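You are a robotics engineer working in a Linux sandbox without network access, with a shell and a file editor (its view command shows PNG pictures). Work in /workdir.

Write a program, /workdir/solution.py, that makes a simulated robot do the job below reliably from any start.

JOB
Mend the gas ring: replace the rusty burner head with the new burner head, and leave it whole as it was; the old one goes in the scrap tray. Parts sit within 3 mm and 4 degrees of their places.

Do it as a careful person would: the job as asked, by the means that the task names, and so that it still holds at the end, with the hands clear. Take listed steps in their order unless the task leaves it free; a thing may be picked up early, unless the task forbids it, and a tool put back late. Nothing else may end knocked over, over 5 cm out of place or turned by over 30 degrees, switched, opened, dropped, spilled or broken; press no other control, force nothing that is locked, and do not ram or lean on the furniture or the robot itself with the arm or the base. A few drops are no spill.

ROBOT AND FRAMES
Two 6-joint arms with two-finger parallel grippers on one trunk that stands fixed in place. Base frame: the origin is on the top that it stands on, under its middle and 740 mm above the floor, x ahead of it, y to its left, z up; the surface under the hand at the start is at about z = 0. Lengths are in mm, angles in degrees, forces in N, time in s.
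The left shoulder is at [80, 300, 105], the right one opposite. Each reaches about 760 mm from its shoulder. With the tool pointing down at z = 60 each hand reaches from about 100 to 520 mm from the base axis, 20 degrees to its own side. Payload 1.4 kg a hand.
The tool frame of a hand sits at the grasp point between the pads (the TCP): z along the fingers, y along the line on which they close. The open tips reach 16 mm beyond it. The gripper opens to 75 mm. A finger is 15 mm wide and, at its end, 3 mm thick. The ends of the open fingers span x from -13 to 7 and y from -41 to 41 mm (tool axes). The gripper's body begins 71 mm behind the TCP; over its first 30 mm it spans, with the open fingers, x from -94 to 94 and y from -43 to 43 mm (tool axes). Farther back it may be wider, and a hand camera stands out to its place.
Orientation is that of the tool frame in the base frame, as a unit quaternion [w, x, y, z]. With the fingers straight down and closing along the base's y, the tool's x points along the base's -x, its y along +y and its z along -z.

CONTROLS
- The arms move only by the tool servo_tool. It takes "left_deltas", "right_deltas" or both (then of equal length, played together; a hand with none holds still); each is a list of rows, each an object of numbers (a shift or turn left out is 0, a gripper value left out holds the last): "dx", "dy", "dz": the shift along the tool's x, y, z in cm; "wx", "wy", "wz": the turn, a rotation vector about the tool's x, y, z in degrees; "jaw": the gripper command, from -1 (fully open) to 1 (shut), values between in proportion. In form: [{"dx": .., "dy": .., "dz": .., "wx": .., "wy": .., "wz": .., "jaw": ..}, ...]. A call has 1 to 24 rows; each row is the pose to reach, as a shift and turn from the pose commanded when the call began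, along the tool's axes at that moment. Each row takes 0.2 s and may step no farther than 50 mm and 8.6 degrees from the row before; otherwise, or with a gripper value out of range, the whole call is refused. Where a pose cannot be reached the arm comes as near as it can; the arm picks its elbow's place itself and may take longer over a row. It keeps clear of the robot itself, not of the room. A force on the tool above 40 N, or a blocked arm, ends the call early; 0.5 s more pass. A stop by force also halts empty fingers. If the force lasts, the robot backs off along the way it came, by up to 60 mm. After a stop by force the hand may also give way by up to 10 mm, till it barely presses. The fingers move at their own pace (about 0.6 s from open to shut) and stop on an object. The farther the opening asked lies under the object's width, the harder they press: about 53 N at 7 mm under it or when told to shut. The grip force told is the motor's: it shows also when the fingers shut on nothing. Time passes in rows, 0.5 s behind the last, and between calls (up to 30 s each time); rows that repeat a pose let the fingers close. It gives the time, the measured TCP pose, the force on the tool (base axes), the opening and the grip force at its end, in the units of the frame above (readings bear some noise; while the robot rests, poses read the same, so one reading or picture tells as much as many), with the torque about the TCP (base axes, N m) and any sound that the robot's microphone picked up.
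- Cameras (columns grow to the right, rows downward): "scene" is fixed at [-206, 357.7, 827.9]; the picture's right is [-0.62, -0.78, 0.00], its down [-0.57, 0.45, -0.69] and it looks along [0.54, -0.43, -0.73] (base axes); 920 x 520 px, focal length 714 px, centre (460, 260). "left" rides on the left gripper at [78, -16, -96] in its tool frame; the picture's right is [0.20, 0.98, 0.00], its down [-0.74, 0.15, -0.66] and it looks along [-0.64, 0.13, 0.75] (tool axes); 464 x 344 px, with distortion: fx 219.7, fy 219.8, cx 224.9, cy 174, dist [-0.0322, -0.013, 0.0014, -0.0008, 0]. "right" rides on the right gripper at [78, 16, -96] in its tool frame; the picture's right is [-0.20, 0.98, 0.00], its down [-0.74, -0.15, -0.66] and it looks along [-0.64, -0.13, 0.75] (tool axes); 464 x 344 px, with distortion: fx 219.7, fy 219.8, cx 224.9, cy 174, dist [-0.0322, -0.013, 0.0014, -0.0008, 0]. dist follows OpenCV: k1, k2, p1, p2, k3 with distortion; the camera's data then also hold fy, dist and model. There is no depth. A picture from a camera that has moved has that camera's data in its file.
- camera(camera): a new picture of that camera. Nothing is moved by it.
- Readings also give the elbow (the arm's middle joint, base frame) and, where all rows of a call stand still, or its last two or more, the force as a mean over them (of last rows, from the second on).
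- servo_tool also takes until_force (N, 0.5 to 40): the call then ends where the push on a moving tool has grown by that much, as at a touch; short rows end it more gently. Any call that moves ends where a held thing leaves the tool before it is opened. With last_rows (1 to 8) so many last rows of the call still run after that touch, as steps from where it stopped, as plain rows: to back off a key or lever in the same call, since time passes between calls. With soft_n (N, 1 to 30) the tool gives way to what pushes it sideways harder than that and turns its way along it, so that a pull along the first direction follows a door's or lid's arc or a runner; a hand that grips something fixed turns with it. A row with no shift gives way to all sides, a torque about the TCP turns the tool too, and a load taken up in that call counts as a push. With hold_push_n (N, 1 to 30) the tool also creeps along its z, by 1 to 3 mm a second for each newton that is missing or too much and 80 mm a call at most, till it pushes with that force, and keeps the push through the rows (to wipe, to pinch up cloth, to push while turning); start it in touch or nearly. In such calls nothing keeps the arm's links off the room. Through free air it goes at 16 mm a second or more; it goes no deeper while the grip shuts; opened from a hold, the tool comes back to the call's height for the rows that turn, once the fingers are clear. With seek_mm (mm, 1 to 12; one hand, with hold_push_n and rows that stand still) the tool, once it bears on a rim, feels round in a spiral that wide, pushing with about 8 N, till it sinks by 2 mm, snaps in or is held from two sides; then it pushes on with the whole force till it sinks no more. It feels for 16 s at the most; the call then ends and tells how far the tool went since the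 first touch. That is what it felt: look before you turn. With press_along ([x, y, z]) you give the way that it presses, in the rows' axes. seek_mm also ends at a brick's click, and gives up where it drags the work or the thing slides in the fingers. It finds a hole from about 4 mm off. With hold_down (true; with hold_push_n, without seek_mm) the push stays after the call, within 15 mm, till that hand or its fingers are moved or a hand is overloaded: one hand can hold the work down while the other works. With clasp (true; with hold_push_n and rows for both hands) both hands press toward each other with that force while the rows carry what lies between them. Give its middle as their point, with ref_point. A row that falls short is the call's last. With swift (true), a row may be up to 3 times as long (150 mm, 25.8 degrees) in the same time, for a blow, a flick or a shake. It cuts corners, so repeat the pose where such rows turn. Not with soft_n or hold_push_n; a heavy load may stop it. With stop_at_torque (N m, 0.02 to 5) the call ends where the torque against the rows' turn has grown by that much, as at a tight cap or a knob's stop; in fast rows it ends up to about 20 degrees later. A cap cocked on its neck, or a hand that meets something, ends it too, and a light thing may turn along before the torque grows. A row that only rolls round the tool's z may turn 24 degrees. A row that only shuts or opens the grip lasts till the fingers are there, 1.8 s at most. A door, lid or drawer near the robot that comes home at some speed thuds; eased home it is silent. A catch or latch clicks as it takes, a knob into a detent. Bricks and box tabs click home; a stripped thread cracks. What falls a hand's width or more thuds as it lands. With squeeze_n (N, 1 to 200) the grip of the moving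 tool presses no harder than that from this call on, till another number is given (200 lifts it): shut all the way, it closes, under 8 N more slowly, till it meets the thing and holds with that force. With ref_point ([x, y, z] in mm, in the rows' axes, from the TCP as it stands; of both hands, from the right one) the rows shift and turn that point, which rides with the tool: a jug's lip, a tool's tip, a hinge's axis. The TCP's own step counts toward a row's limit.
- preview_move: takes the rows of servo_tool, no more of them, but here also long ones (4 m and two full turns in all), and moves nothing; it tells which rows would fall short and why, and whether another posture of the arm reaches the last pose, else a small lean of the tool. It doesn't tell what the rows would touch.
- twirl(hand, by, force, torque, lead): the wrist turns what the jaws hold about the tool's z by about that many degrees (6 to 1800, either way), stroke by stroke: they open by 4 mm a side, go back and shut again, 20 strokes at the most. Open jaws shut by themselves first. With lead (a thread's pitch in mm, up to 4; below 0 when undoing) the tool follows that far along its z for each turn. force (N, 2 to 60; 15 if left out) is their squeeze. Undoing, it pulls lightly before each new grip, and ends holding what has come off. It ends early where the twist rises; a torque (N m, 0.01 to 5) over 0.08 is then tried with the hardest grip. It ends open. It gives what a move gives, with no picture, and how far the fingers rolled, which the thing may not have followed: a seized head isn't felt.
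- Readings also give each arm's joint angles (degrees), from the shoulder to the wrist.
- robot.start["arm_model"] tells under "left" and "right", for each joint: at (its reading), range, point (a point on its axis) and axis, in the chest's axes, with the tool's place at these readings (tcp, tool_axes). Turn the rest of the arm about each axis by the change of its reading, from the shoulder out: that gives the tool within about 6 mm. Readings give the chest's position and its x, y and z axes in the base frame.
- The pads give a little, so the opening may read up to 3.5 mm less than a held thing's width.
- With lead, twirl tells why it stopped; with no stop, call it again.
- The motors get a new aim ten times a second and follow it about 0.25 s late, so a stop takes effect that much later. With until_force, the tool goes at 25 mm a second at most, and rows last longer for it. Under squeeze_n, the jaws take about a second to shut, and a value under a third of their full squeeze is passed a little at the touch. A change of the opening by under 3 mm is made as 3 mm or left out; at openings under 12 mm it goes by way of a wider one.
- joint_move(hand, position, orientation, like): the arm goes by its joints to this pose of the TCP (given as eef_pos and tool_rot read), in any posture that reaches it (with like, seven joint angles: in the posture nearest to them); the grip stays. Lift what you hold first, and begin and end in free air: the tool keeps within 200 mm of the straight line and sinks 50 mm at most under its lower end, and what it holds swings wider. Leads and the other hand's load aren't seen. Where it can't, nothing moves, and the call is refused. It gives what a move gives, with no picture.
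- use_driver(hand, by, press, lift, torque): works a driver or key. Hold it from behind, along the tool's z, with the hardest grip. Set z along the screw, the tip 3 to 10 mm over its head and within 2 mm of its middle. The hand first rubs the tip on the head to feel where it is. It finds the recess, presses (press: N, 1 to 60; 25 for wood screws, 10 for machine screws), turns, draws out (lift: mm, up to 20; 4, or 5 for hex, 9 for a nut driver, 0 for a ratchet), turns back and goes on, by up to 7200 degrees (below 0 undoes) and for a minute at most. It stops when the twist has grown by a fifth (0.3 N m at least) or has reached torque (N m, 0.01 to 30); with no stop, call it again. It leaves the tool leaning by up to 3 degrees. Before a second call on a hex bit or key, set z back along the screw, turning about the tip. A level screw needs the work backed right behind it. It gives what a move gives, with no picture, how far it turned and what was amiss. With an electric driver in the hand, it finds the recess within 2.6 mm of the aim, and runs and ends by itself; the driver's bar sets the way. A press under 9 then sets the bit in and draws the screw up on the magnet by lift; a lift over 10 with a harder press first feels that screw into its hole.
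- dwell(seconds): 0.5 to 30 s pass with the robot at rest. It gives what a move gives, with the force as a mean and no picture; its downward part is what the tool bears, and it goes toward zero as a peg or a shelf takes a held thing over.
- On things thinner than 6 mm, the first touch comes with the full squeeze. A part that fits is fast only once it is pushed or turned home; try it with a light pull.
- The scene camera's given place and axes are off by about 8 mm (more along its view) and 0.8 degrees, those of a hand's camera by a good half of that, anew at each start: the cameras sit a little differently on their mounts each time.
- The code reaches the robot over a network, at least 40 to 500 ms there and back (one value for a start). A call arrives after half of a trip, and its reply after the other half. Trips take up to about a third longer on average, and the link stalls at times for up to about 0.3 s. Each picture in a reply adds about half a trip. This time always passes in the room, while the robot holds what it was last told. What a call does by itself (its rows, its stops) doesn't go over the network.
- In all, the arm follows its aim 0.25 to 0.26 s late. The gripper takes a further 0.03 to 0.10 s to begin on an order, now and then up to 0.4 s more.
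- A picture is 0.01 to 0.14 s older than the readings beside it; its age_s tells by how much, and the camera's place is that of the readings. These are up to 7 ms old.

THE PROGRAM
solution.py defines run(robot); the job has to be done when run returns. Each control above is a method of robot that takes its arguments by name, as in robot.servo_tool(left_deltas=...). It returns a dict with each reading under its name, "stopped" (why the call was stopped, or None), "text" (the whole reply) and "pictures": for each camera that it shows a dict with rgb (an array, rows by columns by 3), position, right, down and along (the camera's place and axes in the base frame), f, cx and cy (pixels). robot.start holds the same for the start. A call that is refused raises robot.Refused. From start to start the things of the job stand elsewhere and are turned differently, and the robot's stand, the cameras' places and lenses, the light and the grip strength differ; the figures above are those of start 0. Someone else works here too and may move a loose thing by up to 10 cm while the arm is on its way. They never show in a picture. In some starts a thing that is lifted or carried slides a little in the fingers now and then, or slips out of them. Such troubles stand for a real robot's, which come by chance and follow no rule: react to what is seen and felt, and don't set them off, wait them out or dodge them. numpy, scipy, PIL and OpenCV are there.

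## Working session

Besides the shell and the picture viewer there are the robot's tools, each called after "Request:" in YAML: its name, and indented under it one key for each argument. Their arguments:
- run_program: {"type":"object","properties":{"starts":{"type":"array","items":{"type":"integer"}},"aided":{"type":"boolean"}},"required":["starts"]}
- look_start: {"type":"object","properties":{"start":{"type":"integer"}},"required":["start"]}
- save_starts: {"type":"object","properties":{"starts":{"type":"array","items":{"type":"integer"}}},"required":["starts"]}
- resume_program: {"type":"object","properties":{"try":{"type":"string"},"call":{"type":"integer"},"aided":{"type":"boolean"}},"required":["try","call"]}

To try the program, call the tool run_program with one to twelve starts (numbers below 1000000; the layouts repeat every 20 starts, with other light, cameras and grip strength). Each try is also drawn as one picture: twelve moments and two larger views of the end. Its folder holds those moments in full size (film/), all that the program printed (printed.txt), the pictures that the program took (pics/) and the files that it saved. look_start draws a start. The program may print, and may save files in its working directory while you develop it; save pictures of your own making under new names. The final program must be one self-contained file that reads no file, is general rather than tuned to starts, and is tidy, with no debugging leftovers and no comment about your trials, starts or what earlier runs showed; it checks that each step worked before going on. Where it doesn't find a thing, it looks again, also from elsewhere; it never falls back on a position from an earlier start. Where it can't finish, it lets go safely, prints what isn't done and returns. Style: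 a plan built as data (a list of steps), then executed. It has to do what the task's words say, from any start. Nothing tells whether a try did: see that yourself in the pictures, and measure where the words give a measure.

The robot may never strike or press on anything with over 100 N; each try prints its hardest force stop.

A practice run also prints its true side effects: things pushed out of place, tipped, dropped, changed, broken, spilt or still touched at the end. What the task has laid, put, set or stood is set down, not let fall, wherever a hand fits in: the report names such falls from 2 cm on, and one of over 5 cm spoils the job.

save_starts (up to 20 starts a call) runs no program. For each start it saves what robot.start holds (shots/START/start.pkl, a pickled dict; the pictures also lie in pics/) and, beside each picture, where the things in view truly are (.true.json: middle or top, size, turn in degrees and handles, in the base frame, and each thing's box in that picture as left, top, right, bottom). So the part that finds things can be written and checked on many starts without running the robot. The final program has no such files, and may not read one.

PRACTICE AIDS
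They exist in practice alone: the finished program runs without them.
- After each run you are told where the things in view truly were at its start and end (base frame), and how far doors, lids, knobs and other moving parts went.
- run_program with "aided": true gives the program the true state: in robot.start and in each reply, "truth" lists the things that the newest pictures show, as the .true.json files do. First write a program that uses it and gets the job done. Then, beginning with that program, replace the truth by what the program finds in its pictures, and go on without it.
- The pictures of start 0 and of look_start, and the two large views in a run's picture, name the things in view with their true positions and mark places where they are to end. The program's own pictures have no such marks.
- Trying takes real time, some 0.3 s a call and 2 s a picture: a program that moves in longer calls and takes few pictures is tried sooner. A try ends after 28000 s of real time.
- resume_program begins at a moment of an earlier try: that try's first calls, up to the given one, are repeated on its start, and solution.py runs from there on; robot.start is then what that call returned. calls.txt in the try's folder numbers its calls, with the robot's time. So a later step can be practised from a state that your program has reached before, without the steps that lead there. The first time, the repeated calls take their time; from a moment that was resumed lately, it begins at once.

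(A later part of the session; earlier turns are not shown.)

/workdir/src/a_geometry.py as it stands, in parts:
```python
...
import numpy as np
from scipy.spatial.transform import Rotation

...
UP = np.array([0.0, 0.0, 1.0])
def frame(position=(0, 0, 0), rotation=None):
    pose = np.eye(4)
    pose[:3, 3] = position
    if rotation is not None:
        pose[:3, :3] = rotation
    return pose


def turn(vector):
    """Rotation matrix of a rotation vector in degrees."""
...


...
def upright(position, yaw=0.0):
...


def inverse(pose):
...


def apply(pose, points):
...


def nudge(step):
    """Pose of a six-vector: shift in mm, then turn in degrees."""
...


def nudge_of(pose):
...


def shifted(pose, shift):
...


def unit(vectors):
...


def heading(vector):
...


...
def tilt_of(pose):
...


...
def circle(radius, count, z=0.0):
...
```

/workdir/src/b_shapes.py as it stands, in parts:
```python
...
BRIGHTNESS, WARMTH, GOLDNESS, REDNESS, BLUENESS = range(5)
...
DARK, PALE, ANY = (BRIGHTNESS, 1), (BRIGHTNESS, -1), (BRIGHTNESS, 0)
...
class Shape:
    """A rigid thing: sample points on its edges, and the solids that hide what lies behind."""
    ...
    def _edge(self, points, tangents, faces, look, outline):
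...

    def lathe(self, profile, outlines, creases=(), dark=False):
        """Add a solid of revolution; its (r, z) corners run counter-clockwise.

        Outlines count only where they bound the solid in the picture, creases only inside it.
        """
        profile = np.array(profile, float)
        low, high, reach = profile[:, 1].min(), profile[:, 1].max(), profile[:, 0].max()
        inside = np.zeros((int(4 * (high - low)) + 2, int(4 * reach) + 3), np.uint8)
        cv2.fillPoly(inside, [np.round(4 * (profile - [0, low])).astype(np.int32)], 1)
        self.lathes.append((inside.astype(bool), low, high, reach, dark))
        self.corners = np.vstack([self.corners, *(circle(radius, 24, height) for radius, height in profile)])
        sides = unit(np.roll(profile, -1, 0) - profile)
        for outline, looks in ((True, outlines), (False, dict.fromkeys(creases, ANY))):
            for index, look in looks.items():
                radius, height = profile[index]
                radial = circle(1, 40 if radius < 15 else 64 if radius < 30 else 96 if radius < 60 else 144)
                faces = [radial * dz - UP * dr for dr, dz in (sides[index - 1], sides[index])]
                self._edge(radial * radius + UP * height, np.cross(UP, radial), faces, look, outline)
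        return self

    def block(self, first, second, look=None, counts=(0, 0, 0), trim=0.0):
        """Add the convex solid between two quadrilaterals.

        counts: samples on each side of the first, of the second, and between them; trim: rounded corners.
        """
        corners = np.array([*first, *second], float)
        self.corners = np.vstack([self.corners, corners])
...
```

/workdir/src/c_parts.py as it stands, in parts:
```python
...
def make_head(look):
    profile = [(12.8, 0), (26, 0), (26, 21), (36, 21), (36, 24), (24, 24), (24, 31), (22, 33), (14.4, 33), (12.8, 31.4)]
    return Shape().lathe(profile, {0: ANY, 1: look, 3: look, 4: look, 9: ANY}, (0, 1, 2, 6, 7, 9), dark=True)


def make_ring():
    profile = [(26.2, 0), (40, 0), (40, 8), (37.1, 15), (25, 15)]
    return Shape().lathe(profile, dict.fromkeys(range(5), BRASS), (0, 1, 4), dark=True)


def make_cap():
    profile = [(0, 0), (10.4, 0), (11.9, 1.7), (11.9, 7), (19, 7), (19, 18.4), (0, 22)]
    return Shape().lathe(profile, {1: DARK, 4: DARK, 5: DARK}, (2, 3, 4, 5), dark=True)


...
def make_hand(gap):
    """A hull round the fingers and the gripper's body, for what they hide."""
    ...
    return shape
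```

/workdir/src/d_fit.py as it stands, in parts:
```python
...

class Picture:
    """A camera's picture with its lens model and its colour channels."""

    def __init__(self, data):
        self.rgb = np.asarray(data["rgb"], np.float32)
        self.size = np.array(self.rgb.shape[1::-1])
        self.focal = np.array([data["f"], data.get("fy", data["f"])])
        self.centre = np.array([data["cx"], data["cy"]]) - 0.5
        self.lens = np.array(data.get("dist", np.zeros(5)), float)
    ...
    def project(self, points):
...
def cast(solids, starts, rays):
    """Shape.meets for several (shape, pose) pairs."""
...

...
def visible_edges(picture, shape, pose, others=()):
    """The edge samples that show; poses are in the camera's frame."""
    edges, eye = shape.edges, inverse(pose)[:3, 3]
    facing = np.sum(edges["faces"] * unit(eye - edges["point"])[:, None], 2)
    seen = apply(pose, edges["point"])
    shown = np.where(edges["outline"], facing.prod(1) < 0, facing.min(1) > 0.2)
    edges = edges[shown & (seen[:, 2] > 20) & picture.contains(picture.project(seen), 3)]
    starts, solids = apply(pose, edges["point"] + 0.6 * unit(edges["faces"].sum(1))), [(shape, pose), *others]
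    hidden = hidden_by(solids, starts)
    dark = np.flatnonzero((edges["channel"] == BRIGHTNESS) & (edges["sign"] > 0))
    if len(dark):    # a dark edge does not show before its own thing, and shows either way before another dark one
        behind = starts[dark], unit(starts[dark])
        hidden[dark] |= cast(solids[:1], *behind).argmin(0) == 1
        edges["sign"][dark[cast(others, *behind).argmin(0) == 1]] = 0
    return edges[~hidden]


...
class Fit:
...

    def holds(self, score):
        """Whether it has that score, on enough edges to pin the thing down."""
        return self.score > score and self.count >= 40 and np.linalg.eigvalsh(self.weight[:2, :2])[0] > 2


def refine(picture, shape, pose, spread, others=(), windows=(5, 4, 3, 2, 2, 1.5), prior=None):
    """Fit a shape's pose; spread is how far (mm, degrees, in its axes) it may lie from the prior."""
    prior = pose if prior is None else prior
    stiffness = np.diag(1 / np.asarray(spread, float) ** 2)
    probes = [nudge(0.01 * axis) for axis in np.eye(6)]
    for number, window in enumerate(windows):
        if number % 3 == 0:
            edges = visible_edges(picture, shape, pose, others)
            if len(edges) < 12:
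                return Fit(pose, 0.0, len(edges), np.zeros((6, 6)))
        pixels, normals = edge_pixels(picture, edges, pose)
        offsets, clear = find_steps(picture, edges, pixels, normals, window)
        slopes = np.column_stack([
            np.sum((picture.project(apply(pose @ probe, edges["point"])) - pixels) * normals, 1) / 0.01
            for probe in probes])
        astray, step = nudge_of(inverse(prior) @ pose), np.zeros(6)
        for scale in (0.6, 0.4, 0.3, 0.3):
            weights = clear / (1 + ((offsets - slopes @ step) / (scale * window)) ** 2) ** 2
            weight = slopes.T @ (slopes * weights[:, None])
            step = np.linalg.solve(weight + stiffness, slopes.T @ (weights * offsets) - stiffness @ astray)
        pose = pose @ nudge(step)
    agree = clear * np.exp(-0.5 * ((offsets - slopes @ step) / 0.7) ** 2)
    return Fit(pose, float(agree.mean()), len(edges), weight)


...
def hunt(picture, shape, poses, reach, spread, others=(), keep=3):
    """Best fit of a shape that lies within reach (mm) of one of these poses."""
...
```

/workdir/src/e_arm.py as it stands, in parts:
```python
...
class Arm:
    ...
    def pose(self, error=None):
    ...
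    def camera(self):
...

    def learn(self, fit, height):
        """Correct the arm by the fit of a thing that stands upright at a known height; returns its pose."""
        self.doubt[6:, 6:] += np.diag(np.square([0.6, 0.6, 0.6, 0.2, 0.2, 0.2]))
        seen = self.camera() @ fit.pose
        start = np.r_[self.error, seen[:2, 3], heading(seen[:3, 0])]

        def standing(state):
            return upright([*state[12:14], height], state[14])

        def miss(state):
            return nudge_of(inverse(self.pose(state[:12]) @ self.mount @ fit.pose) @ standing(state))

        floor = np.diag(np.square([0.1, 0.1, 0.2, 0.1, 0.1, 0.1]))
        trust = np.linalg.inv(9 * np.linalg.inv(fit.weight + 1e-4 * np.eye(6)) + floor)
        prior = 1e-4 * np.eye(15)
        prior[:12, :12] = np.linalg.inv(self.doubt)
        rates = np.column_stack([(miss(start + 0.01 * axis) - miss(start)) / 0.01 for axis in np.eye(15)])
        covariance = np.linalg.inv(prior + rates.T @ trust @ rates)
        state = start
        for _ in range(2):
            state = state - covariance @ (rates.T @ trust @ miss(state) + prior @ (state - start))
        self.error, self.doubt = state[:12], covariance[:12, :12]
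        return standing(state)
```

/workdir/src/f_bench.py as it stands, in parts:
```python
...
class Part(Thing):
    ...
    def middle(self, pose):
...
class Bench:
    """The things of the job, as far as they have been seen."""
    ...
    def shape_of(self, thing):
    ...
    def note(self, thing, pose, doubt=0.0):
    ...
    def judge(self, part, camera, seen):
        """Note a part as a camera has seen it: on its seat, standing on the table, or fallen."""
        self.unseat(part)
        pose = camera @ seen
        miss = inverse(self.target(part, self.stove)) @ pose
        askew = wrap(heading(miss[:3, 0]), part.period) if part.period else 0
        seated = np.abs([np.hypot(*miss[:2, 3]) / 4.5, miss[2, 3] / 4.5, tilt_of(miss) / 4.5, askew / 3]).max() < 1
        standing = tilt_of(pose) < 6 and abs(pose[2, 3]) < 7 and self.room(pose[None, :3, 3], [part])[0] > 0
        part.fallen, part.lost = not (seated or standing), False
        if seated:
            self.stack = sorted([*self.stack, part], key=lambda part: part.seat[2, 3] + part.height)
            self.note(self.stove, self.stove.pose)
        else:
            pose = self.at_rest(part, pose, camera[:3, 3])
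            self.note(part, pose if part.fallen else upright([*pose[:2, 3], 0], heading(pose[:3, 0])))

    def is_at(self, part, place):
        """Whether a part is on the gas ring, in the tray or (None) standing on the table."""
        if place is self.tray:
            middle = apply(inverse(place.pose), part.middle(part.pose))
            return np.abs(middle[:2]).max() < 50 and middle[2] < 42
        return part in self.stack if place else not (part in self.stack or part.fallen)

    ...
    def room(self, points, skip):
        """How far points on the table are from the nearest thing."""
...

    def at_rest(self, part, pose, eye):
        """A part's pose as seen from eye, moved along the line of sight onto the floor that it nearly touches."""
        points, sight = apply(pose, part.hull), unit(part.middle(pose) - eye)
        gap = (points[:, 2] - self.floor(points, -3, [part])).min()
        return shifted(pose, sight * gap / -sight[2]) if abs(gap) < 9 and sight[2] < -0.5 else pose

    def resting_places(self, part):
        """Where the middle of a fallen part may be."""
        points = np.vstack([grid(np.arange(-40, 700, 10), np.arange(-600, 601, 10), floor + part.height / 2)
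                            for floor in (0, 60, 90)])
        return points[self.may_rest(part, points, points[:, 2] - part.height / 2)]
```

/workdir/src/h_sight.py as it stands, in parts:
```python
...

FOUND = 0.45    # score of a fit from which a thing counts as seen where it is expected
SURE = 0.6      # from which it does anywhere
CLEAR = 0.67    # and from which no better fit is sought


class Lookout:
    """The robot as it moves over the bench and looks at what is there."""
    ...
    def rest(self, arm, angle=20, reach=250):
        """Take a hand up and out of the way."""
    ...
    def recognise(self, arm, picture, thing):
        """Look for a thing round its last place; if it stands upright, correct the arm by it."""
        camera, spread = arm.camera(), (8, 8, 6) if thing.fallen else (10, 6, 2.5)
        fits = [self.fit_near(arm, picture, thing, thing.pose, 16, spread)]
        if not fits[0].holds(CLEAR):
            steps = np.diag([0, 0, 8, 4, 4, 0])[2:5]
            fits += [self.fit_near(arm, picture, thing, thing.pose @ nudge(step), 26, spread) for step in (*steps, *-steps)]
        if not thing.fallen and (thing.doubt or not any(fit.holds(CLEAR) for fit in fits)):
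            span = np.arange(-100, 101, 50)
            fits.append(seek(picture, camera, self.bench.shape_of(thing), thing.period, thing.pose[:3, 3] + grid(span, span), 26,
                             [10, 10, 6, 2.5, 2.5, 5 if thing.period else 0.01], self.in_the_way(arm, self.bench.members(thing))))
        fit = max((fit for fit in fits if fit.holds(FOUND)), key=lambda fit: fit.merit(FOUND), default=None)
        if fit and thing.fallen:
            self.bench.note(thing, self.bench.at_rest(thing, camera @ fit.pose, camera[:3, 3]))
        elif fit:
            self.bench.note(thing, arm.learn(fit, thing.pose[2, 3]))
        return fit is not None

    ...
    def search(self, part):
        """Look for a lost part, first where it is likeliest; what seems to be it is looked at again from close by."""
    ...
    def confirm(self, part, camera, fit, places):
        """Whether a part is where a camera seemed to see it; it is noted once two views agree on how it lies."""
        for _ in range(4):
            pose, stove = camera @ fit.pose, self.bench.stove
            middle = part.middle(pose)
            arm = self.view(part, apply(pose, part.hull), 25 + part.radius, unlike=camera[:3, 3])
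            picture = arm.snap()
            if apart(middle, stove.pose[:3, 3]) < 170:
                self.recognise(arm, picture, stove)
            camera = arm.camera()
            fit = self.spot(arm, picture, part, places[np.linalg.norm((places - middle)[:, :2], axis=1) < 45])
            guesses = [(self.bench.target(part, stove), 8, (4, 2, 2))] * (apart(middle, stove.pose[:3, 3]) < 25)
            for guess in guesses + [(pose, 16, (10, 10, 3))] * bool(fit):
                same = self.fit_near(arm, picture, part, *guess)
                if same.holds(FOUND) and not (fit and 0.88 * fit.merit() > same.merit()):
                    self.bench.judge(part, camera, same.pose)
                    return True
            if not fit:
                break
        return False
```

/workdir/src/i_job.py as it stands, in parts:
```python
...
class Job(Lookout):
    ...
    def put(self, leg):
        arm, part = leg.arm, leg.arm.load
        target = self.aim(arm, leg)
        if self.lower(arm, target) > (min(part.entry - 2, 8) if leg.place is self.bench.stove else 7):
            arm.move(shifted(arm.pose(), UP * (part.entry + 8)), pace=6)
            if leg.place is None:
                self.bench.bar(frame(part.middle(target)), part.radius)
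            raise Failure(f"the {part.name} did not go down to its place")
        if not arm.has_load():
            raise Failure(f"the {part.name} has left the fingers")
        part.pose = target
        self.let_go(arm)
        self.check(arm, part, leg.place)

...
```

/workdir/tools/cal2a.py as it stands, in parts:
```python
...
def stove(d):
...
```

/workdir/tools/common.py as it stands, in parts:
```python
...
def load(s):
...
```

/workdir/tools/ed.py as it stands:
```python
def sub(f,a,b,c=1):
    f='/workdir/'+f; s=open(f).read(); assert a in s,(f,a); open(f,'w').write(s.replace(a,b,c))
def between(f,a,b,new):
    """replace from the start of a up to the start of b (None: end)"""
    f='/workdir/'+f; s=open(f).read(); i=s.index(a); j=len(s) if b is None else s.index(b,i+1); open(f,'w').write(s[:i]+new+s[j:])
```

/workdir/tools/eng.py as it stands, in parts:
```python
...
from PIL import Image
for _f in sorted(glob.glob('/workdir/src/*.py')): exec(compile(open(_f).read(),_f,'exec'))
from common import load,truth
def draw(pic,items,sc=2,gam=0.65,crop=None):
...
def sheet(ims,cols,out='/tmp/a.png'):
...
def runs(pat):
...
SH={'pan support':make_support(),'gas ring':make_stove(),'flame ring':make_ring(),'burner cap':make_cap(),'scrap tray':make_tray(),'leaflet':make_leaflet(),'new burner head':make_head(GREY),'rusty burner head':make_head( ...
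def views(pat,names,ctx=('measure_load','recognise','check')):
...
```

```bash
cd /workdir && export OMP_NUM_THREADS=1 OPENBLAS_NUM_THREADS=1 && ls old/v5 && sed -i "s#sorted(glob.glob('/workdir/src/\*.py'))#sorted(glob.glob('/workdir/'+__import__('os').environ.get('SRC','src')+'/*.py'))#" tools/eng.py && cat > tools/regr.py <<'EOF'
from eng import *
import collections,time
# regr.py out.pkl : refit recorded views
def shp(n,cache={}):
    if isinstance(n,tuple):
        k=tuple(n[1])
        if k not in cache:
            b=Bench([]); b.stack=[b.things[x] for x in k]; cache[k]=b.shape_of(b.stove)
        return cache[k]
    return SH[n]
out={}; t0=time.time()
for pat in ('013*','014*','015*','016*','017*'):
  for run,L,F in runs(pat):
    seen={}
    for x in F:
        if x[-1] in('recognise','measure_load','check','confirm') and x[3]>0.38 and x[7][0]<11:
            k=(x[0],str(x[1]))
            if k not in seen or x[3]*x[4]>seen[k][3]*seen[k][4]: seen[k]=x
    for i,x in enumerate(seen.values()):
        if i%3: continue
        rep=L[x[0]][1]; h=list(rep['pictures'])[0]; pic=Picture(rep['pictures'][h])
        gap=next(r[h+'_finger_gap'] for _,r in L[x[0]::-1] if h+'_finger_gap' in r)
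        oth=[(make_hand(gap) if n=='hand' else shp(n),p) for n,p in x[5]]
        f=hunt(pic,shp(x[1]),[x[2]@nudge([1.5,-1.5,1,1,-1,0])],9,x[7],oth)
        out[run,x[0],x[-1],'stove%d'%len(x[1][1]) if isinstance(x[1],tuple) else x[1]]=(f.score,f.count,f.pose,x[2],f.weight)
pickle.dump(out,open(sys.argv[1],'wb')); print(len(out),time.time()-t0)
EOF
cat > tools/regc.py <<'EOF'
from eng import *
import collections
np.set_printoptions(precision=2,suppress=True,linewidth=200)
A,B=(pickle.load(open(f,'rb')) for f in sys.argv[1:3]); G=collections.defaultdict(list)
for k in A:
    d=nudge_of(inverse(A[k][2])@B[k][2]); G[k[3],k[2]].append((A[k][0],B[k][0],A[k][1],B[k][1],np.hypot(*d[:2]),abs(d[2]),np.hypot(*d[3:5]),k[:2]))
for g,v in sorted(G.items()):
    a=np.array([x[:7] for x in v]); w=v[np.argmax(a[:,4]+a[:,5]/2)]
    print(f'{g[0][:14]:14} {g[1][:5]} {len(v):3} old',np.percentile(a[:,0],[0,10,50]),'new',np.percentile(a[:,1],[0,10,50]),'n',np.median(a[:,2:4],0).astype(int),'d90',np.percentile(a[:,4:],90,axis=0),'worst',np.array(w[4:7]),w[7][0][1:].replace('_start','/'),w[7][1])
EOF
cd tools && python - <<'EOF'
from ed import *
sub('src/b_shapes.py','''    def lathe(self, profile, outlines, creases=(), dark=False):
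        """Add a solid of revolution; its (r, z) corners run counter-clockwise.

        Outlines count only where they bound the solid in the picture, creases only inside it.
        """''','''    def lathe(self, profile, outlines, creases=(), flanks=(), dark=False):
        """Add a solid of revolution; its (r, z) corners run counter-clockwise.

        Outlines count only where they bound the solid in the picture, creases only inside it.
        A flank is the side that begins at an outline; it counts where it is seen in profile.
        """''')
sub('src/b_shapes.py','''                self._edge(radial * radius + UP * height, np.cross(UP, radial), faces, look, outline)
        return self
''','''                self._edge(radial * radius + UP * height, np.cross(UP, radial), faces, look, outline)
        radial = circle(1, 36)
        for index in flanks:
            (dr, dz), ends = sides[index], profile[index:index + 2]
            faces = [radial @ turn(UP * angle) * dz - UP * dr for angle in (-5, 5)]
            for radius, height in np.linspace(*ends, int(np.linalg.norm(ends[1] - ends[0]) / 2) + 2)[1:-1]:
                self._edge(radial * radius + UP * height, radial * dr + UP * dz, faces, outlines[index], True)
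        return self
''')
sub('src/b_shapes.py','''{0: ANY, 1: look, 3: look, 4: look, 9: ANY}, (0, 1, 2, 6, 7, 9), dark=True)''','''outlines, (0, 1, 2, 6, 7, 9), (1, 5), dark=True)''')
sub('src/b_shapes.py','''    return Shape().lathe(profile, outlines, (0, 1, 2''','''    outlines = {0: ANY, 9: ANY} | dict.fromkeys((1, 3, 4, 5, 6, 7), look)
    return Shape().lathe(profile, outlines, (0, 1, 2''')
sub('src/b_shapes.py','''BRASS), (0, 1, 4), dark=True)''','''BRASS), (0, 1, 4), (1, 2), dark=True)''')
sub('src/b_shapes.py','''{1: DARK, 4: DARK, 5: DARK}, (2, 3, 4, 5), dark=True)''','''dict.fromkeys((1, 2, 4, 5), DARK), (2, 3, 4, 5), (2, 4), dark=True)''')
sub('src/d_fit.py','''    dark = np.flatnonzero((edges["channel"] == BRIGHTNESS) & (edges["sign"] > 0))
    if len(dark):    # a dark edge does not show before its own thing, and shows either way before another dark one
        behind = starts[dark], unit(starts[dark])
        hidden[dark] |= cast(solids[:1], *behind).argmin(0) == 1
        edges["sign"][dark[cast(others, *behind).argmin(0) == 1]] = 0
''','''    # A step of colour does not show before the thing itself; a dark edge shows either way before another dark thing.
    hidden |= (edges["sign"] != 0) & (cast(solids[:1], starts, unit(starts)).argmin(0) == 1)
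    edges["sign"][(edges["channel"] == BRIGHTNESS) & (cast(others, starts, unit(starts)).argmin(0) == 1)] = 0
''')
EOF
(SRC=old/v5 python regr.py /tmp/r_old.pkl & python regr.py /tmp/r_new.pkl; wait) && python regc.py /tmp/r_old.pkl /tmp/r_new.pkl;  python t_spot.py 017_start53 "new burner head" 262 -200 187 189 191 193 195 197 199 201
```

```text
a_geometry.py
b_shapes.py
c_parts.py
d_fit.py
e_arm.py
f_bench.py
g_plan.py
h_sight.py
i_job.py
662 49.92918610572815
662 50.25922656059265
burner cap     check  22 old [0.5  0.55 0.69] new [0.5  0.55 0.69] n [80 80] d90 [0. 0. 0.] worst [0. 0. 0.] 13/17 216
burner cap     confi   4 old [0.39 0.47 0.67] new [0.39 0.47 0.67] n [86 86] d90 [0. 0. 0.] worst [0. 0. 0.] 17/49 448
burner cap     measu  61 old [0.37 0.54 0.79] new [0.37 0.54 0.79] n [72 72] d90 [0. 0. 0.] worst [0. 0. 0.] 13/16 52
burner cap     recog  23 old [0.58 0.73 0.85] new [0.58 0.73 0.85] n [87 87] d90 [0. 0. 0.] worst [0. 0. 0.] 13/16 208
flame ring     check  46 old [0.73 0.8  0.87] new [0.73 0.8  0.87] n [156 156] d90 [0. 0. 0.] worst [0. 0. 0.] 13/16 93
flame ring     measu  30 old [0.67 0.75 0.85] new [0.67 0.75 0.85] n [135 135] d90 [0. 0. 0.] worst [0. 0. 0.] 13/16 190
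flame ring     recog  31 old [0.65 0.69 0.87] new [0.65 0.69 0.87] n [174 174] d90 [0. 0. 0.] worst [0. 0. 0.] 13/16 170
new burner hea check  25 old [0.   0.45 0.58] new [0.   0.45 0.58] n [66 66] d90 [0. 0. 0.] worst [0. 0. 0.] 13/16 200
new burner hea confi   4 old [0.75 0.75 0.76] new [0.75 0.75 0.76] n [213 213] d90 [0. 0. 0.] worst [0. 0. 0.] 16/42 362
new burner hea measu  37 old [0.51 0.58 0.64] new [0.51 0.58 0.64] n [183 183] d90 [0. 0. 0.] worst [0. 0. 0.] 13/17 141
new burner hea recog  20 old [0.4  0.58 0.73] new [0.4  0.58 0.73] n [207 207] d90 [0. 0. 0.] worst [0. 0. 0.] 13/16 138
pan support    check   6 old [0.84 0.84 0.88] new [0.84 0.84 0.88] n [290 290] d90 [0. 0. 0.] worst [0. 0. 0.] 13/16 274
pan support    measu  48 old [0.7  0.77 0.86] new [0.7  0.77 0.86] n [243 243] d90 [0. 0. 0.] worst [0. 0. 0.] 13/16 20
pan support    recog  16 old [0.87 0.94 0.96] new [0.87 0.94 0.96] n [293 293] d90 [0. 0. 0.] worst [0. 0. 0.] 13/16 240
rusty burner h check   7 old [0.53 0.59 0.67] new [0.53 0.59 0.67] n [99 99] d90 [0. 0. 0.] worst [0. 0. 0.] 14/28 219
rusty burner h measu  51 old [0.39 0.68 0.75] new [0.39 0.68 0.75] n [177 177] d90 [0. 0. 0.] worst [0. 0. 0.] 13/16 107
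rusty burner h recog  11 old [0.72 0.73 0.75] new [0.72 0.73 0.75] n [207 207] d90 [0. 0. 0.] worst [0. 0. 0.] 13/19 115
scrap tray     recog  24 old [0.68 0.79 0.91] new [0.68 0.79 0.91] n [65 65] d90 [0. 0. 0.] worst [0. 0. 0.] 13/16 117
stove0         recog  28 old [0.52 0.85 0.89] new [0.52 0.85 0.89] n [330 330] d90 [0. 0. 0.] worst [0. 0. 0.] 13/16 145
stove1         recog  27 old [0.71 0.73 0.78] new [0.71 0.73 0.78] n [397 397] d90 [0. 0. 0.] worst [0. 0. 0.] 13/16 180
stove2         recog  66 old [0.57 0.7  0.79] new [0.57 0.7  0.79] n [557 557] d90 [0. 0. 0.] worst [0. 0. 0.] 13/16 73
stove3         recog  50 old [0.66 0.73 0.8 ] new [0.66 0.73 0.8 ] n [533 533] d90 [0. 0. 0.] worst [0. 0. 0.] 13/16 38
stove4         recog  25 old [0.66 0.71 0.76] new [0.66 0.71 0.76] n [738 738] d90 [0. 0. 0.] worst [0. 0. 0.] 13/16 8
187 -> None 3.3s
   0.39 n117 fill 0.80 mid [ 270.9 -188.8   42.4] tilt 70 az 104 bottom 10.3 w 0.4
   0.25 n182 fill 0.78 mid [ 257.7 -181.8   23.1] tilt 42 az 97 bottom -6.4 w 4.0
   0.25 n187 fill 0.67 mid [ 264.  -186.5   33. ] tilt 40 az 93 bottom 3.7 w 7.5
189 -> 0.64 3.0s
   0.64 n143 fill 0.89 mid [ 263.  -185.8   33.1] tilt 66 az 103 bottom 2.1 w 5.6
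   0.64 n143 fill 0.90 mid [ 263.1 -185.7   32.9] tilt 66 az 103 bottom 1.9 w 5.5
   0.64 n143 fill 0.90 mid [ 263.2 -185.7   32.8] tilt 66 az 103 bottom 1.8 w 5.4
191 -> 0.48 3.2s
   0.48 n161 fill 0.82 mid [ 263.  -186.1   32.7] tilt 65 az 102 bottom 1.9 w 5.9
   0.48 n161 fill 0.82 mid [ 263.  -186.1   32.7] tilt 65 az 102 bottom 1.9 w 5.8
   0.36 n161 fill 0.76 mid [ 261.8 -189.2   39.5] tilt 65 az 97 bottom 8.8 w 4.1
193 -> 0.52 3.1s
   0.52 n150 fill 0.86 mid [ 263.7 -184.7   32.1] tilt 67 az 101 bottom 0.6 w 1.8
   0.52 n150 fill 0.86 mid [ 264.2 -183.7   30.9] tilt 68 az 101 bottom -0.7 w 1.8
   0.52 n151 fill 0.86 mid [ 264.8 -182.3   29.1] tilt 68 az 101 bottom -2.6 w 1.9
195 -> 0.76 3.9s
   0.76 n211 fill 0.83 mid [ 263.3 -185.5   34.1] tilt 66 az 103 bottom 2.9 w 57.8
   0.47 n211 fill 0.79 mid [ 260.4 -185.5   36.1] tilt 67 az 105 bottom 4.6 w 20.9
   0.44 n184 fill 0.83 mid [ 271.9 -189.4   22.7] tilt 115 az -77 bottom -12.8 w 14.6
197 -> None 0.6s
   0.64 n18 fill 0.75 mid [ 276.7 -197.7   30.9] tilt 115 az 166 bottom -4.8 w 0.1
199 -> 0.71 3.9s
   0.71 n183 fill 0.91 mid [ 263.8 -187.3   34.3] tilt 65 az 103 bottom 3.4 w 19.5
   0.71 n183 fill 0.91 mid [ 263.8 -187.3   34.3] tilt 65 az 103 bottom 3.4 w 19.2
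   0.71 n183 fill 0.91 mid [ 263.9 -187.3   34.2] tilt 65 az 103 bottom 3.5 w 18.9
201 -> 0.47 3.5s
   0.47 n164 fill 0.89 mid [ 264.5 -184.    31.2] tilt 66 az 102 bottom 0.1 w 2.7
   0.47 n164 fill 0.89 mid [ 264.5 -184.    31.2] tilt 66 az 102 bottom 0.1 w 2.6
   0.36 n140 fill 0.83 mid [ 258.3 -187.9   37.4] tilt 62 az 104 bottom 6.7 w 0.5Traceback (most recent call last):
  File "<stdin>", line 23, in <module>
  File "/workdir/tools/ed.py", line 2, in sub
    f='/workdir/'+f; s=open(f).read(); assert a in s,(f,a); open(f,'w').write(s.replace(a,b,c))
                                              ^^^^^^
AssertionError: ('/workdir/src/b_shapes.py', '{0: ANY, 1: look, 3: look, 4: look, 9: ANY}, (0, 1, 2, 6, 7, 9), dark=True)')
```

```bash
cd /workdir/tools && export OMP_NUM_THREADS=1 OPENBLAS_NUM_THREADS=1 && python - <<'EOF'
from ed import *
sub('src/c_parts.py','''    return Shape().lathe(profile, {0: ANY, 1: look, 3: look, 4: look, 9: ANY}, (0, 1, 2, 6, 7, 9), dark=True)''','''    outlines = {0: ANY, 9: ANY} | dict.fromkeys((1, 3, 4, 5, 6, 7), look)
    return Shape().lathe(profile, outlines, (0, 1, 2, 6, 7, 9), (1, 5), dark=True)''')
sub('src/c_parts.py','''BRASS), (0, 1, 4), dark=True)''','''BRASS), (0, 1, 4), (1, 2), dark=True)''')
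sub('src/c_parts.py','''{1: DARK, 4: DARK, 5: DARK}, (2, 3, 4, 5), dark=True)''','''dict.fromkeys((1, 2, 4, 5), DARK), (2, 3, 4, 5), (2, 4), dark=True)''')
sub('src/d_fit.py','''    dark = np.flatnonzero((edges["channel"] == BRIGHTNESS) & (edges["sign"] > 0))
    if len(dark):    # a dark edge does not show before its own thing, and shows either way before another dark one
        behind = starts[dark], unit(starts[dark])
        hidden[dark] |= cast(solids[:1], *behind).argmin(0) == 1
        edges["sign"][dark[cast(others, *behind).argmin(0) == 1]] = 0
''','''    # A step of colour does not show before the thing itself; a dark edge shows either way before another dark thing.
    hidden |= (edges["sign"] != 0) & (cast(solids[:1], starts, unit(starts)).argmin(0) == 1)
    edges["sign"][(edges["channel"] == BRIGHTNESS) & (cast(others, starts, unit(starts)).argmin(0) == 1)] = 0
''')
EOF
(python regr.py /tmp/r_new.pkl & python t_spot.py 017_start53 "new burner head" 262 -200 187 189 191 193 195 197 199 201 | grep -A1 -e '->' | grep -v '^--'; wait) && python regc.py /tmp/r_old.pkl /tmp/r_new.pkl
```

```text
187 -> 0.65 5.8s
   0.65 n155 fill 0.91 mid [ 265.  -187.1   35. ] tilt 67 az 103 bottom 3.5 w 0.9
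189 -> 0.75 5.3s
   0.75 n175 fill 0.90 mid [ 263.2 -185.8   32.9] tilt 66 az 103 bottom 1.8 w 5.6
191 -> 0.61 5.8s
   0.61 n183 fill 0.82 mid [ 263.  -186.    32.6] tilt 65 az 102 bottom 1.8 w 10.7
193 -> 0.7 3.8s
   0.70 n150 fill 0.90 mid [ 265.7 -182.2   28.4] tilt 66 az 103 bottom -2.6 w 2.3
195 -> 0.83 5.0s
   0.83 n201 fill 0.83 mid [ 263.3 -185.4   34.2] tilt 66 az 103 bottom 3.0 w 59.5
197 -> None 0.7s
   0.55 n22 fill 0.70 mid [ 270.4 -195.3   27.1] tilt 105 az -25 bottom -9.6 w 1.5
199 -> 0.79 6.2s
   0.79 n202 fill 0.92 mid [ 263.9 -187.3   34.3] tilt 66 az 103 bottom 3.4 w 20.4
201 -> 0.6 5.7s
   0.60 n191 fill 0.89 mid [ 264.6 -184.    31.2] tilt 66 az 102 bottom 0.2 w 5.6
662 65.85354399681091
burner cap     check  22 old [0.5  0.55 0.69] new [0.46 0.52 0.68] n [80 90] d90 [0.46 0.37 0.48] worst [ 4.28  0.5  15.5 ] 15/38 226
burner cap     confi   4 old [0.39 0.47 0.67] new [0.35 0.44 0.64] n [86 96] d90 [5.35 3.22 1.56] worst [7.31 4.35 2.02] 17/49 448
burner cap     measu  61 old [0.37 0.54 0.79] new [0.39 0.54 0.79] n [72 77] d90 [0.26 0.24 0.32] worst [4.27 3.78 2.36] 17/47 220
burner cap     recog  23 old [0.58 0.73 0.85] new [0.62 0.7  0.87] n [87 97] d90 [0.2  0.19 0.21] worst [0.89 0.52 0.62] 15/38 174
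flame ring     check  46 old [0.73 0.8  0.87] new [0.76 0.82 0.87] n [156 166] d90 [0.19 0.18 0.21] worst [0.28 0.32 0.33] 16/40 282
flame ring     measu  30 old [0.67 0.75 0.85] new [0.69 0.75 0.84] n [135 139] d90 [0.11 0.11 0.11] worst [0.41 0.45 0.76] 14/28 93
flame ring     recog  31 old [0.65 0.69 0.87] new [0.7  0.72 0.88] n [174 185] d90 [0.13 0.13 0.14] worst [0.18 0.16 0.56] 16/42 448
new burner hea check  25 old [0.   0.45 0.58] new [0.   0.46 0.58] n [66 66] d90 [0. 0. 0.] worst [0.03 0.03 0.01] 16/41 158
new burner hea confi   4 old [0.75 0.75 0.76] new [0.81 0.81 0.82] n [213 203] d90 [0.03 0.04 0.02] worst [0.03 0.04 0.  ] 17/53 295
new burner hea measu  37 old [0.51 0.58 0.64] new [0.51 0.6  0.69] n [183 180] d90 [0.07 0.09 0.13] worst [0.2  0.1  0.33] 16/42 377
new burner hea recog  20 old [0.4  0.58 0.73] new [0.56 0.67 0.74] n [207 201] d90 [0.04 0.02 0.02] worst [6.31 3.54 1.62] 16/42 321
pan support    check   6 old [0.84 0.84 0.88] new [0.84 0.84 0.88] n [290 290] d90 [0. 0. 0.] worst [0. 0. 0.] 13/16 274
pan support    measu  48 old [0.7  0.77 0.86] new [0.7  0.77 0.86] n [243 243] d90 [0. 0. 0.] worst [0. 0. 0.] 13/16 20
pan support    recog  16 old [0.87 0.94 0.96] new [0.87 0.94 0.96] n [293 293] d90 [0. 0. 0.] worst [0. 0. 0.] 13/16 240
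rusty burner h check   7 old [0.53 0.59 0.67] new [0.53 0.59 0.67] n [99 99] d90 [0.   0.   0.01] worst [0.01 0.01 0.02] 17/50 124
rusty burner h measu  51 old [0.39 0.68 0.75] new [0.43 0.73 0.79] n [177 177] d90 [0.06 0.11 0.2 ] worst [2.54 0.99 2.6 ] 17/49 105
rusty burner h recog  11 old [0.72 0.73 0.75] new [0.73 0.74 0.75] n [207 201] d90 [0.01 0.01 0.07] worst [0.05 0.03 0.1 ] 14/30 196
scrap tray     recog  24 old [0.68 0.79 0.91] new [0.68 0.79 0.91] n [65 65] d90 [0. 0. 0.] worst [0. 0. 0.] 13/16 117
stove0         recog  28 old [0.52 0.85 0.89] new [0.52 0.85 0.89] n [330 330] d90 [0. 0. 0.] worst [0. 0. 0.] 13/17 146
stove1         recog  27 old [0.71 0.73 0.78] new [0.71 0.73 0.79] n [397 394] d90 [0. 0. 0.] worst [0.01 0.01 0.01] 13/16 180
stove2         recog  66 old [0.57 0.7  0.79] new [0.59 0.71 0.8 ] n [557 542] d90 [0.1  0.07 0.14] worst [1.14 0.3  0.55] 15/28 51
stove3         recog  50 old [0.66 0.73 0.8 ] new [0.64 0.74 0.8 ] n [533 520] d90 [0.11 0.09 0.18] worst [0.85 0.42 0.41] 14/31 270
stove4         recog  25 old [0.66 0.71 0.76] new [0.66 0.72 0.77] n [738 723] d90 [0.14 0.1  0.05] worst [1.04 0.63 0.18] 14/31 6
```

```bash
cd /workdir/tools && export OMP_NUM_THREADS=1 OPENBLAS_NUM_THREADS=1 && cat > t_cap.py <<'EOF'
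from eng import *
V=[v for pat in ('013*','014*','015*','016*','017*') for v in views(pat,(sys.argv[1],),tuple(sys.argv[2].split(','))) if v['score']>0.3 and v['spread0'][0]<5]
R=[]
for v in V:
    f=hunt(v['pic'],SH[v['name']],[v['prior']],8,v['spread0'],v['others']); R.append((f.score,f,v))
R.sort(key=lambda r:r[0]); print(len(R),np.round([r[0] for r in R[:24]],2),np.median([r[0] for r in R]))
ims=[]
for s,f,v in R[:12]:
    x,y=v['pic'].project(f.pose[:3,3]).astype(int).clip(45,[419,299])
    im=draw(v['pic'],[(SH[v['name']],f.pose,v['others'])],sc=4,crop=(x-45,y-45,x+45,y+45)); cv2.putText(im,f"{v['key'][0][1:]} {v['key'][1]} {s:.2f} n{f.count}",(3,15),0,0.5,(255,255,0),1); ims.append(im)
sheet(ims,4)
EOF
SRC=old/v5 python t_cap.py "burner cap" check,confirm; python t_cap.py "burner cap" check,confirm
```

```text
45 [0.56 0.59 0.61 0.63 0.65 0.67 0.67 0.68 0.69 0.69 0.7  0.71 0.72 0.72
 0.72 0.73 0.73 0.73 0.73 0.74 0.74 0.75 0.75 0.75] 0.7492925097436778
45 [0.48 0.49 0.55 0.6  0.6  0.62 0.65 0.66 0.66 0.66 0.67 0.67 0.67 0.67
 0.68 0.69 0.69 0.7  0.7  0.7  0.71 0.71 0.71 0.72] 0.7134365689920588
```

View /tmp/a.png

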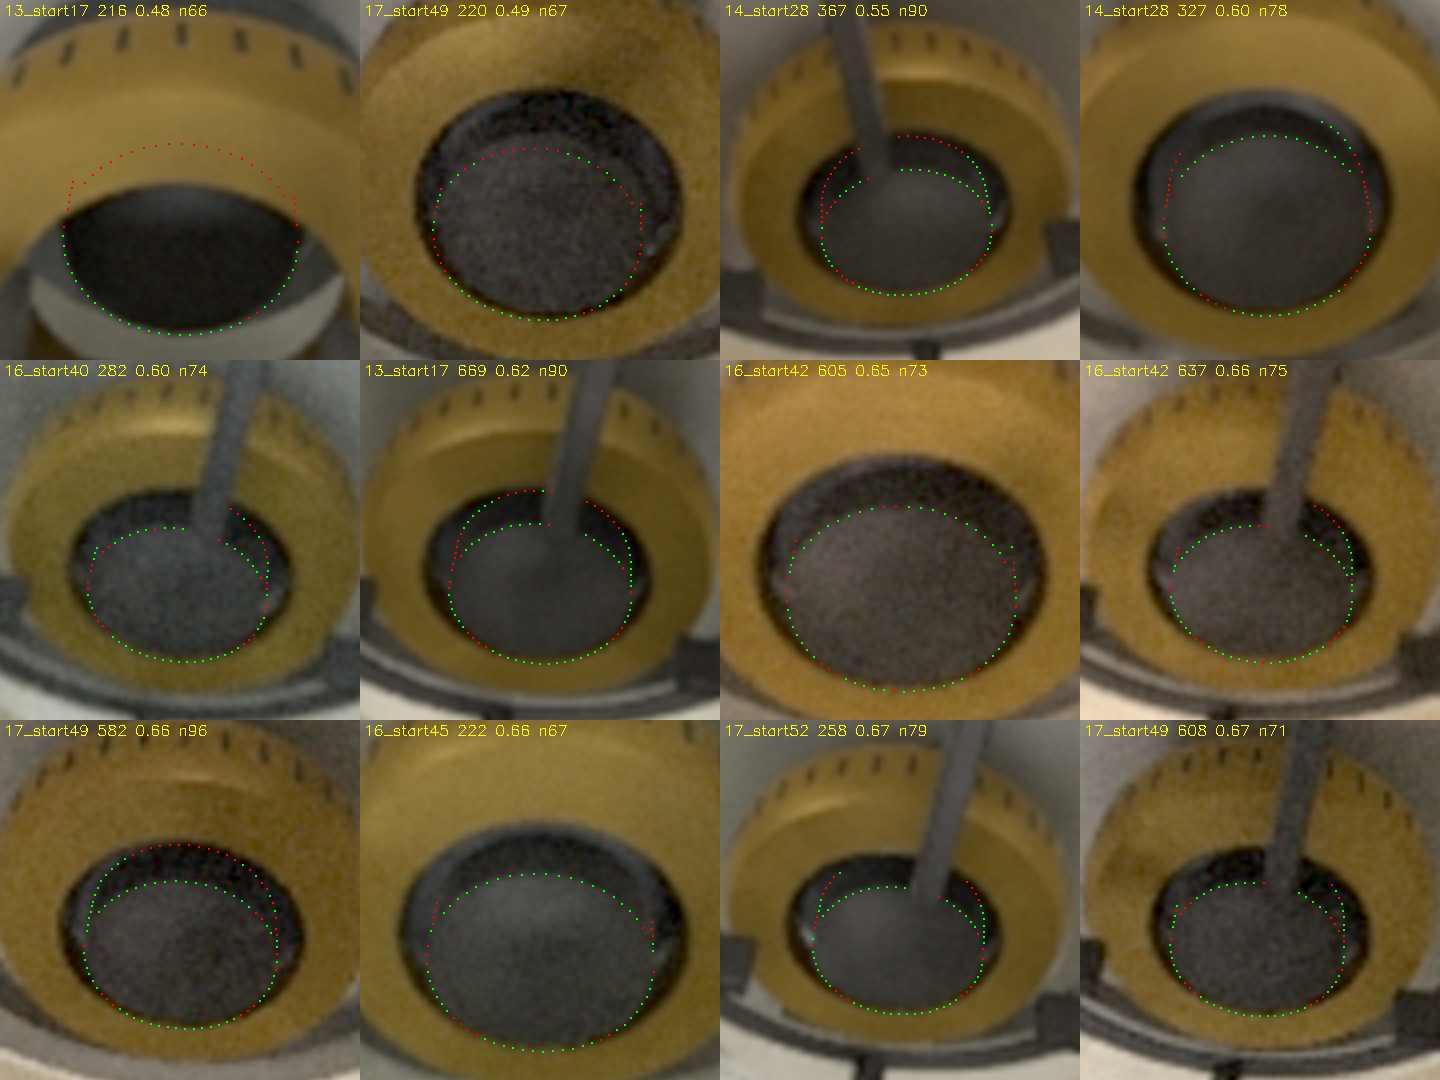

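```bash
cd /workdir/tools && export OMP_NUM_THREADS=1 OPENBLAS_NUM_THREADS=1 && python - <<'EOF'
from ed import *
between('src/d_fit.py','    # A step of colour does not show','    return edges[~hidden]','''    # A step of colour does not show before the thing itself. Before another dark one, only a lit top does, either way.
    own, other = (cast(behind, starts, unit(starts)).argmin(0) == 1 for behind in (solids[:1], others))
    other &= (edges["channel"] == BRIGHTNESS) & (edges["sign"] > 0)
    hidden |= own & (edges["sign"] != 0) | other & (edges["faces"][..., 2].max(1) < 0.5)
    edges["sign"][other] = 0
''')
EOF
(python regr.py /tmp/r_new.pkl & python t_cap.py "burner cap" check,confirm; wait) && python regc.py /tmp/r_old.pkl /tmp/r_new.pkl | grep -E "cap|support|stove"
```

```text
45 [0.56 0.68 0.69 0.69 0.69 0.71 0.71 0.71 0.71 0.72 0.72 0.73 0.73 0.73
 0.73 0.74 0.74 0.75 0.75 0.75 0.76 0.76 0.76 0.77] 0.7648515546111208
662 64.3955864906311
burner cap     check  22 old [0.5  0.55 0.69] new [0.56 0.68 0.76] n [80 57] d90 [1.23 0.5  2.24] worst [5.1  0.5  1.65] 17/49 220
burner cap     confi   4 old [0.39 0.47 0.67] new [0.35 0.46 0.73] n [86 58] d90 [8.77 6.69 4.31] worst [9.4  7.69 5.29] 17/54 230
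burner cap     measu  61 old [0.37 0.54 0.79] new [0.44 0.54 0.79] n [72 74] d90 [0.98 0.8  0.48] worst [4.98 4.46 1.91] 17/47 220
burner cap     recog  23 old [0.58 0.73 0.85] new [0.62 0.71 0.87] n [87 97] d90 [0.23 0.2  0.21] worst [0.89 0.52 0.62] 15/38 174
pan support    check   6 old [0.84 0.84 0.88] new [0.85 0.86 0.9 ] n [290 272] d90 [0.01 0.02 0.02] worst [0.01 0.02 0.01] 16/45 250
pan support    measu  48 old [0.7  0.77 0.86] new [0.74 0.8  0.88] n [243 238] d90 [0.01 0.   0.02] worst [1.2  0.35 0.69] 16/45 16
pan support    recog  16 old [0.87 0.94 0.96] new [0.87 0.94 0.96] n [293 293] d90 [0. 0. 0.] worst [0. 0. 0.] 13/16 240
stove0         recog  28 old [0.52 0.85 0.89] new [0.52 0.85 0.89] n [330 330] d90 [0. 0. 0.] worst [0. 0. 0.] 13/16 145
stove1         recog  27 old [0.71 0.73 0.78] new [0.71 0.73 0.79] n [397 394] d90 [0. 0. 0.] worst [0.01 0.01 0.01] 13/16 180
stove2         recog  66 old [0.57 0.7  0.79] new [0.59 0.71 0.8 ] n [557 542] d90 [0.1  0.07 0.14] worst [1.14 0.3  0.55] 15/28 51
stove3         recog  50 old [0.66 0.73 0.8 ] new [0.64 0.74 0.8 ] n [533 520] d90 [0.11 0.09 0.18] worst [0.85 0.42 0.41] 14/31 270
stove4         recog  25 old [0.66 0.71 0.76] new [0.66 0.72 0.77] n [738 721] d90 [0.14 0.1  0.05] worst [1.04 0.63 0.18] 14/31 6
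```

```bash
cd /workdir/tools && export OMP_NUM_THREADS=1 OPENBLAS_NUM_THREADS=1 && cat >> t_cap.py <<'EOF'
M=np.array([[np.hypot(*d[:2]),abs(d[2]),np.hypot(*d[3:5]),f.count,np.linalg.eigvalsh(f.weight[:2,:2])[0]] for s,f,v in R for d in [nudge_of(inverse(v['prior'])@f.pose)] if any(o[0] is SH['flame ring'] and np.linalg.norm(o[1][:3,3]-f.pose[:3,3])<9 for o in v['others'])])
print(len(M)); print(np.percentile(M,[0,10,50,90,100],axis=0).T.round(1))
EOF
SRC=old/v5 python t_cap.py "burner cap" check,confirm | tail -6; python t_cap.py "burner cap" check,confirm | tail -6
```

```text
44
[[ 0.1  0.2  0.7  1.1  1.4]
 [ 0.   0.1  0.6  1.9  2.5]
 [ 0.1  0.8  1.5  2.9  4. ]
 [55.  55.  63.  84.  86. ]
 [ 9.8 11.2 17.5 34.6 43.2]]
44
[[ 0.1  0.2  0.7  1.3  1.9]
 [ 0.   0.3  0.7  1.9  2.5]
 [ 0.1  0.5  2.   4.3  5.2]
 [54.  54.  56.  57.  58. ]
 [ 8.8 11.  14.2 21.3 24.6]]
```

```bash
cd /workdir/tools && export OMP_NUM_THREADS=1 OPENBLAS_NUM_THREADS=1 && python - <<'EOF'
from ed import *
between('src/d_fit.py','    def holds(self, score):','\n\ndef refine','''    def holds(self, camera, score=FOUND):
        """Whether it has that score, on enough edges to pin the thing down on the table's plane."""
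        level = (camera @ self.pose)[:2, :3]
        return self.score > score and self.count >= 40 and np.linalg.eigvalsh(level @ self.weight[:3, :3] @ level.T)[0] > 2
''')
sub('src/h_sight.py','''FOUND = 0.45    # score of a fit from which a thing counts as seen where it is expected
SURE = 0.6      # from which it does anywhere
CLEAR = 0.67    # and from which no better fit is sought


''','')
sub('src/d_fit.py','''class Picture:''','''FOUND = 0.45    # score of a fit from which a thing counts as seen where it is expected
SURE = 0.6      # from which it does anywhere
CLEAR = 0.67    # and from which no better fit is sought


class Picture:''')
sub('src/h_sight.py','fits[0].holds(CLEAR)','fits[0].holds(camera, CLEAR)')
sub('src/h_sight.py','fit.holds(CLEAR)','fit.holds(camera, CLEAR)')
sub('src/h_sight.py','fit.holds(FOUND)','fit.holds(camera)')
sub('src/h_sight.py','same.holds(FOUND)','same.holds(camera)')
between('src/h_sight.py','        if fit and thing.fallen:','        return fit is not None','''        if fit:
            self.bench.note(thing, arm.learn(fit, *self.bench.footing(thing, camera, fit.pose)))
''')
sub('src/h_sight.py','"""Look for a thing round its last place; if it stands upright, correct the arm by it."""','"""Look for a thing round its last place, and correct the arm by it."""')
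between('src/e_arm.py','    def learn(self, fit, height):',None,'''    def learn(self, fit, rest, spread):
        """Correct the arm by the fit of a thing that lies within spread (base axes) of a pose; returns its pose."""
        self.doubt[6:, 6:] += np.diag(np.square([0.6, 0.6, 0.6, 0.2, 0.2, 0.2]))
        start = np.r_[self.error, np.zeros(6)]

        def placed(state):
            return frame(rest[:3, 3] + state[12:15], turn(state[15:]) @ rest[:3, :3])

        def miss(state):
            return nudge_of(inverse(self.pose(state[:12]) @ self.mount @ fit.pose) @ placed(state))

        floor = np.diag(np.square([0.1, 0.1, 0.2, 0.1, 0.1, 0.1]))
        trust = np.linalg.inv(9 * np.linalg.inv(fit.weight + 1e-4 * np.eye(6)) + floor)
        prior = np.linalg.inv(block_diag(self.doubt, np.diag(np.square(spread))))
        rates = np.column_stack([(miss(start + 0.01 * axis) - miss(start)) / 0.01 for axis in np.eye(18)])
        covariance = np.linalg.inv(prior + rates.T @ trust @ rates)
        state = start
        for _ in range(2):
            state = state - covariance @ (rates.T @ trust @ miss(state) + prior @ (state - start))
        self.error, self.doubt = state[:12], covariance[:12, :12]
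        return placed(state)
''')
sub('src/a_geometry.py','from scipy.spatial','from scipy.linalg import block_diag\nfrom scipy.spatial')
between('src/f_bench.py','    def at_rest(self, part, pose, eye):','    def resting_places','''    def footing(self, thing, camera, seen):
        """The pose of a thing that a camera has seen, set on what bears it, and how far (base axes) that may be off."""
        pose = camera @ seen
        if not thing.fallen:
            return upright([*pose[:2, 3], thing.pose[2, 3]], heading(pose[:3, 0])), [100, 100, 1e-3, 1e-3, 1e-3, 100]
        points, sight = apply(pose, thing.hull), unit(thing.middle(pose) - camera[:3, 3])
        gap = (points[:, 2] - self.floor(points, -3, [thing])).min()
        if abs(gap) > 9 or sight[2] > -0.5:
            return pose, [100] * 6
        return shifted(pose, sight * gap / -sight[2]), [100, 100, 2, 100, 100, 100]

''')
between('src/f_bench.py','        seated = np.abs(','    def is_at','''        slant = max(4.5, 160 / part.radius)
        seated = np.abs([np.hypot(*miss[:2, 3]) / 4.5, miss[2, 3] / 4.5, tilt_of(miss) / slant, askew / 3]).max() < 1
        standing = tilt_of(pose) < slant + 1.5 and abs(pose[2, 3]) < 9 and self.room(pose[None, :3, 3], [part])[0] > 0
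        part.fallen, part.lost = not (seated or standing), False
        if seated:
            self.stack = sorted([*self.stack, part], key=lambda part: part.seat[2, 3] + part.height)
            self.note(self.stove, self.stove.pose)
        elif standing:
            self.note(part, upright([*pose[:2, 3], 0], heading(pose[:3, 0])))
        else:
            self.note(part, self.footing(part, camera, seen)[0])

''')
sub('src/i_job.py','if leg.place is self.bench.stove else 7):','if leg.place is self.bench.stove else 11):')
EOF
grep -n "at_rest" ../src/*.py ../exp/dbg.py
```

```text
../src/g_plan.py:92:                    let_go, at_rest = (spot @ upright(0, bearing + side) @ part.lying(turn([0, angle, 0]))
../src/g_plan.py:95:                    leg.cost += rest + (self.sequel(part, at_rest) if resting and leg.cost + rest < best.cost else 0)
```

```bash
cd /workdir && python - <<'EOF'
import re,glob,numpy as np
T=[];S=[];Z=[]
for f in sorted(glob.glob('runs/01[4-7]*/log.txt')):
    last=None
    for l in open(f):
        m=re.search(r'lower \w+ \[\s*(\S+)\s+(\S+)\s+(\S+)\s*\].* => (\S+) at',l)
        if m: (T if float(m[3])<1 else S).append(float(m[4])); last=(float(m[3]),float(m[4]))
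        m=re.search(r'fit_near \w+ (.*?) \[.*8 4,2,2.5 => Fit\((\S+)',l)
        if m and last and last[0]<1: Z.append((last[1],float(m[2]))); last=None
print(len(T),np.percentile(T,[0,2,10,50,90,98,100]).round(1)); print(len(S),np.percentile(S,[0,2,10,50,90,98,100]).round(1))
Z.sort(); print(Z[:6],Z[-8:]); print(sorted(Z,key=lambda z:z[1])[:8])
EOF
```

```text
73 [-4.5 -3.5 -1.5  0.3  2.6  5.   7.2]
111 [-1.5 -0.7  0.   1.   4.2  6.   9.7]
[] []
[]
```

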